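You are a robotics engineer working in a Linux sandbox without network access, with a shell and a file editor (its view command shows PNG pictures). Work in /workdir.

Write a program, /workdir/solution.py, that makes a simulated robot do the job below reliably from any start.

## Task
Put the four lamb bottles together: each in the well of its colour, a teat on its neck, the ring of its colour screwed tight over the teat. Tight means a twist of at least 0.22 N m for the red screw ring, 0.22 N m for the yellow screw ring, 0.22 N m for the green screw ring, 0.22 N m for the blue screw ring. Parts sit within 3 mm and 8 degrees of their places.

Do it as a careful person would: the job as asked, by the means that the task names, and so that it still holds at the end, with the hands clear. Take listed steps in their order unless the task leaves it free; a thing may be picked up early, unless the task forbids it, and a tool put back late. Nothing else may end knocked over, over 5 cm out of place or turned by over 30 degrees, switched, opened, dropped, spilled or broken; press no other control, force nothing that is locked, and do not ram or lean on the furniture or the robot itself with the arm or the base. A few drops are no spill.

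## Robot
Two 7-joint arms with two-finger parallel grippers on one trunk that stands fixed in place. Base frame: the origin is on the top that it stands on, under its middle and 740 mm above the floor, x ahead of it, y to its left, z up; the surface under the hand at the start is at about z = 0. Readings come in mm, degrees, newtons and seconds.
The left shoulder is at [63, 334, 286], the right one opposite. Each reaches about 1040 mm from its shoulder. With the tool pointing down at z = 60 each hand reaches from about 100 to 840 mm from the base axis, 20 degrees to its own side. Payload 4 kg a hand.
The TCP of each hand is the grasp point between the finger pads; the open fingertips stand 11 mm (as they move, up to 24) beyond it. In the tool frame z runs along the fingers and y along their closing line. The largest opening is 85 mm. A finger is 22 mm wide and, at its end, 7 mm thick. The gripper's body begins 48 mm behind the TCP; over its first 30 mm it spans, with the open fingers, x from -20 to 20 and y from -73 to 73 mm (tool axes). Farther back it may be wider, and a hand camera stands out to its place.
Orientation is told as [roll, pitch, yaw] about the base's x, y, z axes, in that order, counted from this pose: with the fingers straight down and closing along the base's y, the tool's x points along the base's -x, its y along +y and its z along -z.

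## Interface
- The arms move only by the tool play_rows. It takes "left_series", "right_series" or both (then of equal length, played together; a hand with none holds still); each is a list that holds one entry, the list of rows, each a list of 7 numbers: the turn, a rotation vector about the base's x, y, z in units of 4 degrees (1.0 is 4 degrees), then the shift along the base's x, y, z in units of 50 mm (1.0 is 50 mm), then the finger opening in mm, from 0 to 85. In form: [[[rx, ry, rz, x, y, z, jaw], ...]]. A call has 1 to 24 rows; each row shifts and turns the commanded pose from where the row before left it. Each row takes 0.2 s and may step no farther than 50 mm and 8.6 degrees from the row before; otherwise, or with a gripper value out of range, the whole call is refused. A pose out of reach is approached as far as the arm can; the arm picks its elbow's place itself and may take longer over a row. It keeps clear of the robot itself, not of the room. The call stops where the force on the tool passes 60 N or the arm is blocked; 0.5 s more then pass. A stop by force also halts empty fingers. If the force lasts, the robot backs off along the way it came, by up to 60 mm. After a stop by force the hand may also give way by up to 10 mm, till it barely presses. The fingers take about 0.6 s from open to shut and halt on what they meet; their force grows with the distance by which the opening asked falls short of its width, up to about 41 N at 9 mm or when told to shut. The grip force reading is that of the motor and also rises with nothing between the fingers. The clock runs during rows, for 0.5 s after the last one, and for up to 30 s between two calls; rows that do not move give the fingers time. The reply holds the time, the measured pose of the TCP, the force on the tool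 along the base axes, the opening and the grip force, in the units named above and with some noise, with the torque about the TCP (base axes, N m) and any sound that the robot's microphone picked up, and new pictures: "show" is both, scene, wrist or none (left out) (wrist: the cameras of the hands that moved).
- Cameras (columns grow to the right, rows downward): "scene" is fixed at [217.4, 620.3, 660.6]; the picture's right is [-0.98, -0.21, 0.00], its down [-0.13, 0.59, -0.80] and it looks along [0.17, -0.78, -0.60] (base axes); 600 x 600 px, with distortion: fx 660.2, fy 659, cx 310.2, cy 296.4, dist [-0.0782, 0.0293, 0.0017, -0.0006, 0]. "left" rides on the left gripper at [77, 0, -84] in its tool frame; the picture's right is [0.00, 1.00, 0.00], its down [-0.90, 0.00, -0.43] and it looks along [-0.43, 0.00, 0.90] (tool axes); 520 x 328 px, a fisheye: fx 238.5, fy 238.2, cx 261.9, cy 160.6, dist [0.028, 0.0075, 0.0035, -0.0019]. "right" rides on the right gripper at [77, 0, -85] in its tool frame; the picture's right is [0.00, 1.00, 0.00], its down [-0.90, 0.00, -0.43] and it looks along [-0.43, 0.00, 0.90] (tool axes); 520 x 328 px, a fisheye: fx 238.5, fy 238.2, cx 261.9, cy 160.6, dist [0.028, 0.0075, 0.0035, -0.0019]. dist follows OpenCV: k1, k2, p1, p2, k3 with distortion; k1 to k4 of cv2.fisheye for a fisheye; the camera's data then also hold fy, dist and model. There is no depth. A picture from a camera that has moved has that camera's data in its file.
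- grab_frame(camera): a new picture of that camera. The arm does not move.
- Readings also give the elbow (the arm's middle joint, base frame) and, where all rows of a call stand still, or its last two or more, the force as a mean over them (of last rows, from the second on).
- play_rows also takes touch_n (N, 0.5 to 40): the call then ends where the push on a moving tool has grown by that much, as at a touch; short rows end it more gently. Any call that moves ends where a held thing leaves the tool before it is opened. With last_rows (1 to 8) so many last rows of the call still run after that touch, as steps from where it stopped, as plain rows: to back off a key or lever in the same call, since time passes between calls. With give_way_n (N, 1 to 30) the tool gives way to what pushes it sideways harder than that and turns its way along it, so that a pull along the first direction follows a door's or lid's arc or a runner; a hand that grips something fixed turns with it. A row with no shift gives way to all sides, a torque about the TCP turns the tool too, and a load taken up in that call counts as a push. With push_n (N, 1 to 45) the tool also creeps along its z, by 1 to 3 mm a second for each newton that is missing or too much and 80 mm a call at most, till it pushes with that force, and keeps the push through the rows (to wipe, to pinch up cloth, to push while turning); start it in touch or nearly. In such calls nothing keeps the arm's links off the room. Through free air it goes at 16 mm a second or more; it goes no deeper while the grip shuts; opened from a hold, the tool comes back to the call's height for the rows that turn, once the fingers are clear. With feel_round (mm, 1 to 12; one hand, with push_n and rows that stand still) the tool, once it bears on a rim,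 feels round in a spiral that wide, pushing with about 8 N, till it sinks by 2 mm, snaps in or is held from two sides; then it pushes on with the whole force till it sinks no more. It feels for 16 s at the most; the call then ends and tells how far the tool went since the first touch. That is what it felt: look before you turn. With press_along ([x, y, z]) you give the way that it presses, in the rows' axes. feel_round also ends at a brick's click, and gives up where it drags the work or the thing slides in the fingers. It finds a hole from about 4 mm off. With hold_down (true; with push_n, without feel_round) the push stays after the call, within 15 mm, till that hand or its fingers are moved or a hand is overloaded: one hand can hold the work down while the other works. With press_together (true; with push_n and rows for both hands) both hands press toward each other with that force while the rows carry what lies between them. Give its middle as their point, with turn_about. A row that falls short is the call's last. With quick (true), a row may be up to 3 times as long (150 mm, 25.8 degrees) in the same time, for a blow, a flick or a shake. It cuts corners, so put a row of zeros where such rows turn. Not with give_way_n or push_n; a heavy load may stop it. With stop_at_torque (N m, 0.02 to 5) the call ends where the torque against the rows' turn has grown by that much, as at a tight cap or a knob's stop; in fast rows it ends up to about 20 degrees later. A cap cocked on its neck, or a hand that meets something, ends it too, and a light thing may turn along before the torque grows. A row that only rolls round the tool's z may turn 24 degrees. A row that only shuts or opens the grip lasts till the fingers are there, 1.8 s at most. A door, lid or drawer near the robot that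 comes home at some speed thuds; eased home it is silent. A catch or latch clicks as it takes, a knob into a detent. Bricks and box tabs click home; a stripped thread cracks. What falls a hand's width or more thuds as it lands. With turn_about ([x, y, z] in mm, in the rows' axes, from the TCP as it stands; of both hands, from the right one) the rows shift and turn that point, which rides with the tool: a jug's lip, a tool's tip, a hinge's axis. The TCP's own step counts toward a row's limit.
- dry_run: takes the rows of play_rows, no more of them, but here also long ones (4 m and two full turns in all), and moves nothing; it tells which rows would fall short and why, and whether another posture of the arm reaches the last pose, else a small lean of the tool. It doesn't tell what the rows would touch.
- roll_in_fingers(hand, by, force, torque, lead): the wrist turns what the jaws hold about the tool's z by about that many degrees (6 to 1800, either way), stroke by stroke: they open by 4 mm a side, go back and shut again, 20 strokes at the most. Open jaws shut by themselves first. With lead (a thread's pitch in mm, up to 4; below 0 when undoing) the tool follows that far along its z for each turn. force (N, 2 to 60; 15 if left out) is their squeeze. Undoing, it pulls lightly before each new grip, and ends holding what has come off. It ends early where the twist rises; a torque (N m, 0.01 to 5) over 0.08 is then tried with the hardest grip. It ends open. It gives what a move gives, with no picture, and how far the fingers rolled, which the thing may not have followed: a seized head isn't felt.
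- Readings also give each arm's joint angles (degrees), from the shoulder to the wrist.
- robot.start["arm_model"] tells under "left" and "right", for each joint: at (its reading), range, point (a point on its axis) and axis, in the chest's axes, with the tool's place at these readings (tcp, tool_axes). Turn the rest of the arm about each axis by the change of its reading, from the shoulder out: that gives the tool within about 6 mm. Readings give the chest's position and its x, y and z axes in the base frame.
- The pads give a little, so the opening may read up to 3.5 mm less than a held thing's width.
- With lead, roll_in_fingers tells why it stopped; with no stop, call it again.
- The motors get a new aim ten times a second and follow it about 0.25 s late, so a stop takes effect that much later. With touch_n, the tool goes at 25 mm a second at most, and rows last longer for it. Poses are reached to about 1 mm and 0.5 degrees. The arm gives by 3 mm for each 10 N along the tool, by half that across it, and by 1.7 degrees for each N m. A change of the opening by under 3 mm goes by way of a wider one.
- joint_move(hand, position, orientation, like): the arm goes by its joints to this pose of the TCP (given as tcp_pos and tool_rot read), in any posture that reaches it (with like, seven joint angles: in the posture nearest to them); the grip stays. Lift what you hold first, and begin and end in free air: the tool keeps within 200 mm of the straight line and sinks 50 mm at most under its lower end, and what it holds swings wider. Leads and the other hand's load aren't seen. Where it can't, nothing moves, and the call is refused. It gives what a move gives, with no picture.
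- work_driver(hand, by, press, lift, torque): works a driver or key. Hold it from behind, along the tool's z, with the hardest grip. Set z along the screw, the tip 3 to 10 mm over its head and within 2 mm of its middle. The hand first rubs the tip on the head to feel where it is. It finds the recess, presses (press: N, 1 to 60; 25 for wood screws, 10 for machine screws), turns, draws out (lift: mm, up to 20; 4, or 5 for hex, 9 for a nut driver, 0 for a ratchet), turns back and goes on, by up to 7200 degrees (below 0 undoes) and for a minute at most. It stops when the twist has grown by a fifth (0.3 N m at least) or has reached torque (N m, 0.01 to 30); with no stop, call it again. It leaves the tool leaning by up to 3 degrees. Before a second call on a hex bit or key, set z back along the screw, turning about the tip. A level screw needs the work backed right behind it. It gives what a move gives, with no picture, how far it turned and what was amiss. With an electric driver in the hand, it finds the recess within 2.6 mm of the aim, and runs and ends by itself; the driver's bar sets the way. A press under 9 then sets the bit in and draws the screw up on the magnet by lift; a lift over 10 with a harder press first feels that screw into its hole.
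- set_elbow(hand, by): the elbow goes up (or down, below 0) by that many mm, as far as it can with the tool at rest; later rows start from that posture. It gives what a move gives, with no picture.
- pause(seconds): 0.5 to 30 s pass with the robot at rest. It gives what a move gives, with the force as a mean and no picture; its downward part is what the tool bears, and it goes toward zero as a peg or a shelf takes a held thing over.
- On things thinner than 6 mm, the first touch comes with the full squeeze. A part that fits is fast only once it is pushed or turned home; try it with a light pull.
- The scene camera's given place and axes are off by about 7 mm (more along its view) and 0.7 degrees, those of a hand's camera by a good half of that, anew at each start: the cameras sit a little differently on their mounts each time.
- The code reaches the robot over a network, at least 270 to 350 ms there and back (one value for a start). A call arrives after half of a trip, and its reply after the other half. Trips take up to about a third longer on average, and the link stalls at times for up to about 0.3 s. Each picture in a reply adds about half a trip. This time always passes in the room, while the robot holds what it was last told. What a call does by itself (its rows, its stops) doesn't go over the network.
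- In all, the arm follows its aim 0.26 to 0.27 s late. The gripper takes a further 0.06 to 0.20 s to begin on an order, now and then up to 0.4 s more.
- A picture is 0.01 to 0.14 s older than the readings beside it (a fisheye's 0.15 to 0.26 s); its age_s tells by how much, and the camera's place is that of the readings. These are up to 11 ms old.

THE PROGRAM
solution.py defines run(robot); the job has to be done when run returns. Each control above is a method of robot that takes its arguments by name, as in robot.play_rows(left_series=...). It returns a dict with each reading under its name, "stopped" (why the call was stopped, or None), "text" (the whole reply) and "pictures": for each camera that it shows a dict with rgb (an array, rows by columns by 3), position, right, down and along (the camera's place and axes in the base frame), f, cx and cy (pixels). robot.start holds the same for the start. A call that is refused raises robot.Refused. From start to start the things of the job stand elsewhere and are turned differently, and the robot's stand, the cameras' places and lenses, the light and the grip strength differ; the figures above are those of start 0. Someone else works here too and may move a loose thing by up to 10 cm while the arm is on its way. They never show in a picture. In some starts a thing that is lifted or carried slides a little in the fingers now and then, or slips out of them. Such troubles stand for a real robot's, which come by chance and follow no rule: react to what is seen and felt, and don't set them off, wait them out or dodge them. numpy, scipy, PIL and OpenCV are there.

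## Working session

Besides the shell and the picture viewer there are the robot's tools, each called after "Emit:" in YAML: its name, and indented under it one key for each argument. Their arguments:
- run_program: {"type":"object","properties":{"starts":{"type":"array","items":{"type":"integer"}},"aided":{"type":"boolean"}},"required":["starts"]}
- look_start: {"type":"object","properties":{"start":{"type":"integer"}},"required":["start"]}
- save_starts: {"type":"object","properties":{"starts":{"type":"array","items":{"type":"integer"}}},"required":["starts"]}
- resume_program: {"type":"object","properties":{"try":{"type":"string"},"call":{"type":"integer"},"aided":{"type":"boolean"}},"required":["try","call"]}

Start 0 reads:
clock: 0.0
left_tcp_pos: [459.7, -1.9, 365.4]
left_tool_rot: [-0.1, 0.0, 0.0]
left_force: [-0.7, 0.9, 0.0]
left_moment: [0.02, 0.01, -0.02]
left_opening: 84.9
left_gripper_force: 0.1
left_joint angles: [38.9, 29.3, -1.3, 56.7, 0.6, 94.0, 140.0]
left_elbow: [227.3, 204.0, 654.6]
right_tcp_pos: [444.3, -506.3, 345.7]
right_tool_rot: [-0.1, -0.1, 0.0]
right_force: [-0.2, 0.4, 0.0]
right_moment: [0.02, -0.01, 0.0]
right_opening: 85.3
right_gripper_force: 0.0
right_joint angles: [7.0, 17.5, 44.5, 82.7, -12.2, 84.6, -142.7]
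right_elbow: [194.0, -322.4, 689.7]
chest position: [0.0, -0.0, 285.8]
chest axes: [[1.0, 0.0, 0.0], [0.0, 1.0, 0.0], [0.0, 0.0, 1.0]]
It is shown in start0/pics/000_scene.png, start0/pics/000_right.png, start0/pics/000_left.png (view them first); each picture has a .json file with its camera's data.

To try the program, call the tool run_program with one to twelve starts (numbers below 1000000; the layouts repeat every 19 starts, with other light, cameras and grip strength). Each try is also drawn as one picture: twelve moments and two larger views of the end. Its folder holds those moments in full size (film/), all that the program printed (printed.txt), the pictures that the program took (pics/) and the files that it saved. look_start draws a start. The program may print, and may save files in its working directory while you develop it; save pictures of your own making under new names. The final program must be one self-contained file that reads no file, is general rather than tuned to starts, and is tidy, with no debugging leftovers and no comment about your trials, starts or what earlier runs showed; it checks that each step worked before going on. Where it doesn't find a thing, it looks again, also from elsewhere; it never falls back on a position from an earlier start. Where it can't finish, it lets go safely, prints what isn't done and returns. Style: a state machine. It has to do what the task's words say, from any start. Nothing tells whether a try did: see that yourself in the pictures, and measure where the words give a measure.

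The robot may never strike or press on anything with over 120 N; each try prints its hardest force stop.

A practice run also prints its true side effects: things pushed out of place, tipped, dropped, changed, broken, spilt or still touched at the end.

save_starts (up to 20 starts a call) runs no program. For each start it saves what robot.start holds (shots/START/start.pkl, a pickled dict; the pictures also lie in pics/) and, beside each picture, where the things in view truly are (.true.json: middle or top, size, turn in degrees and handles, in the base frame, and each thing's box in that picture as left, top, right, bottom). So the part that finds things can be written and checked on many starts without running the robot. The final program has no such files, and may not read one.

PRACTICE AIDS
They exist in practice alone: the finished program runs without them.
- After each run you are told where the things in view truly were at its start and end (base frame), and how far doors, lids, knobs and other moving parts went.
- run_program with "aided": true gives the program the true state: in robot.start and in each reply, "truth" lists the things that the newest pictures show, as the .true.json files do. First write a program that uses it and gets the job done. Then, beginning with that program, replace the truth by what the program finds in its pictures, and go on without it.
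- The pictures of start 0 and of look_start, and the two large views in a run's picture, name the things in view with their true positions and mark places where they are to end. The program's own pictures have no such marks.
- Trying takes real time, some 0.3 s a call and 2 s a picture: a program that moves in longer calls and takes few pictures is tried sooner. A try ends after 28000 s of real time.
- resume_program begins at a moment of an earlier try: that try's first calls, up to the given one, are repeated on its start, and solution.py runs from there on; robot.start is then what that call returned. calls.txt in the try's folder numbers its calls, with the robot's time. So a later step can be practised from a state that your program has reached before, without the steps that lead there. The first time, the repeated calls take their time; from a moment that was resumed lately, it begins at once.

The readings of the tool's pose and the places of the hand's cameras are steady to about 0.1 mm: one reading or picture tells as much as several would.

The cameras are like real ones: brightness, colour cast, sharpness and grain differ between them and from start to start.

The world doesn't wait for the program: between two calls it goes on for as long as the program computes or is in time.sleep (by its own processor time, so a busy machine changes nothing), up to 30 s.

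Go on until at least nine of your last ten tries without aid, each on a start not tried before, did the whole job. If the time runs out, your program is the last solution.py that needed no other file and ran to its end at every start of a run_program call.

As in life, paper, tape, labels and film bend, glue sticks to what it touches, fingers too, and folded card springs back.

```bash
cd /workdir; ls -laR . | head -50; nproc; free -g; python3 -c "import cv2, numpy, scipy; print(cv2.__version__, numpy.__version__, scipy.__version__)"; for f in start0/pics/*.json; do echo $f; cat $f; echo; done
```

```text
.:
total 16
drwxr-xr-x  4 agent agent 4096 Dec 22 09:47 .
drwxr-xr-x 22 root  root  4096 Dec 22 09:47 ..
drwxr-xr-x  2 agent agent 4096 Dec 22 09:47 pics
drwxr-xr-x  3 agent agent 4096 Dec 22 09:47 start0

./pics:
total 8
drwxr-xr-x 2 agent agent 4096 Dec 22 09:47 .
drwxr-xr-x 4 agent agent 4096 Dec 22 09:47 ..

./start0:
total 12
drwxr-xr-x 3 agent agent 4096 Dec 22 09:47 .
drwxr-xr-x 4 agent agent 4096 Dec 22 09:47 ..
drwxr-xr-x 2 agent agent 4096 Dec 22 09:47 pics

./start0/pics:
total 952
drwxr-xr-x 2 agent agent   4096 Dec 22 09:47 .
drwxr-xr-x 3 agent agent   4096 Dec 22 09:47 ..
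-rw-r--r-- 1 agent agent    266 Jan  1  1970 000_left.json
-rw-r--r-- 1 agent agent 251688 Jan  1  1970 000_left.png
-rw-r--r-- 1 agent agent    269 Jan  1  1970 000_right.json
-rw-r--r-- 1 agent agent 221943 Jan  1  1970 000_right.png
-rw-r--r-- 1 agent agent    275 Jan  1  1970 000_scene.json
-rw-r--r-- 1 agent agent 474989 Jan  1  1970 000_scene.png
2
               total        used        free      shared  buff/cache   available
Mem:               3           0           3           0           0           3
Swap:              0           0           0
4.12.0 2.3.5 1.16.1
start0/pics/000_left.json
{"position": [383.5, -1.8, 449.8], "right": [0.0005, 1.0, -0.0019], "down": [0.9026, 0.0004, 0.4304], "along": [0.4304, -0.002, -0.9026], "f": 238.5, "cx": 261.9, "cy": 160.6, "fy": 238.2, "dist": [0.028, 0.0075, 0.0035, -0.0019], "model": "fisheye", "age_s": 0.244}
start0/pics/000_right.json
{"position": [367.3, -506.0, 429.9], "right": [0.0007, 1.0, -0.0024], "down": [0.9022, 0.0004, 0.4314], "along": [0.4314, -0.0025, -0.9022], "f": 238.5, "cx": 261.9, "cy": 160.6, "fy": 238.2, "dist": [0.028, 0.0075, 0.0035, -0.0019], "model": "fisheye", "age_s": 0.249}
start0/pics/000_scene.json
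{"position": [217.4, 620.3, 660.6], "right": [-0.9782, -0.2076, 0.0], "down": [-0.1256, 0.5917, -0.7963], "along": [0.1653, -0.7789, -0.6049], "f": 660.2, "cx": 310.2, "cy": 296.4, "fy": 659.0, "dist": [-0.0782, 0.0293, 0.0017, -0.0006, 0], "model": "radial", "age_s": 0.112}
```

View /workdir/start0/pics/000_scene.png

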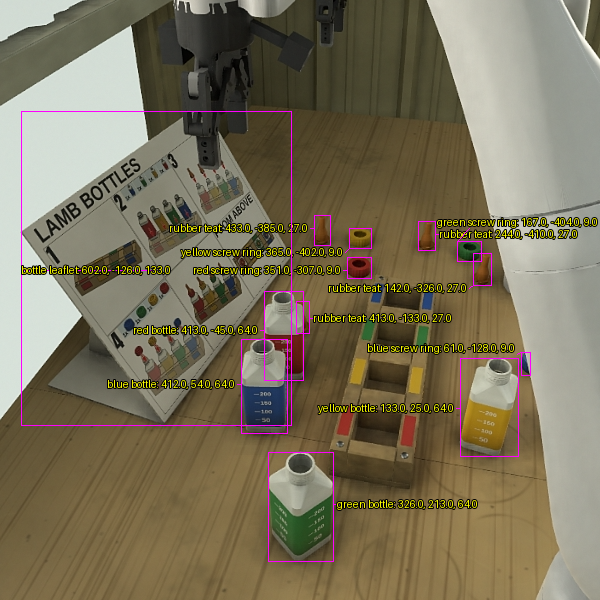

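View /workdir/start0/pics/000_right.png

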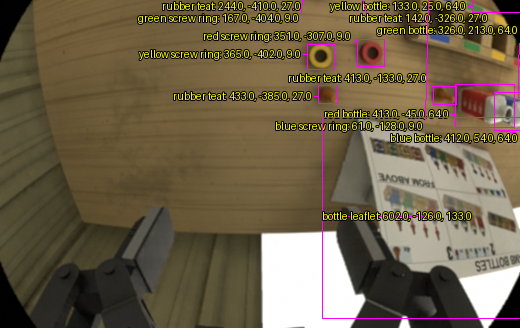

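View /workdir/start0/pics/000_left.png

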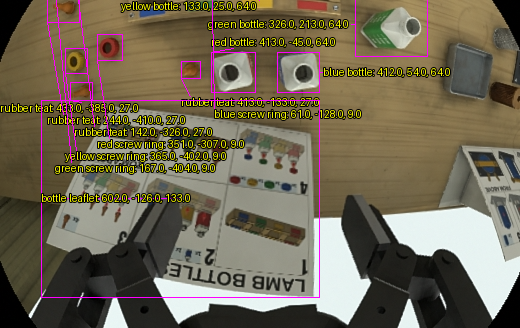

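Emit:
save_starts:
  starts: [0,1,2,3,4,5,6,7,8,9,10,11,12,13,14,15,16,17,18]

```text
shots/0: start.pkl, pics/000_scene.true.json, pics/000_right.true.json, pics/000_left.true.json
shots/1: start.pkl, pics/000_scene.true.json, pics/000_right.true.json, pics/000_left.true.json
shots/2: start.pkl, pics/000_scene.true.json, pics/000_right.true.json, pics/000_left.true.json
shots/3: start.pkl, pics/000_scene.true.json, pics/000_right.true.json, pics/000_left.true.json
shots/4: start.pkl, pics/000_scene.true.json, pics/000_right.true.json, pics/000_left.true.json
shots/5: start.pkl, pics/000_scene.true.json, pics/000_right.true.json, pics/000_left.true.json
shots/6: start.pkl, pics/000_scene.true.json, pics/000_right.true.json, pics/000_left.true.json
shots/7: start.pkl, pics/000_scene.true.json, pics/000_right.true.json, pics/000_left.true.json
shots/8: start.pkl, pics/000_scene.true.json, pics/000_right.true.json, pics/000_left.true.json
shots/9: start.pkl, pics/000_scene.true.json, pics/000_right.true.json, pics/000_left.true.json
shots/10: start.pkl, pics/000_scene.true.json, pics/000_right.true.json, pics/000_left.true.json
shots/11: start.pkl, pics/000_scene.true.json, pics/000_right.true.json, pics/000_left.true.json
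shots/12: start.pkl, pics/000_scene.true.json, pics/000_right.true.json, pics/000_left.true.json
shots/13: start.pkl, pics/000_scene.true.json, pics/000_right.true.json, pics/000_left.true.json
shots/14: start.pkl, pics/000_scene.true.json, pics/000_right.true.json, pics/000_left.true.json
shots/15: start.pkl, pics/000_scene.true.json, pics/000_right.true.json, pics/000_left.true.json
shots/16: start.pkl, pics/000_scene.true.json, pics/000_right.true.json, pics/000_left.true.json
shots/17: start.pkl, pics/000_scene.true.json, pics/000_right.true.json, pics/000_left.true.json
shots/18: start.pkl, pics/000_scene.true.json, pics/000_right.true.json, pics/000_left.true.json
```

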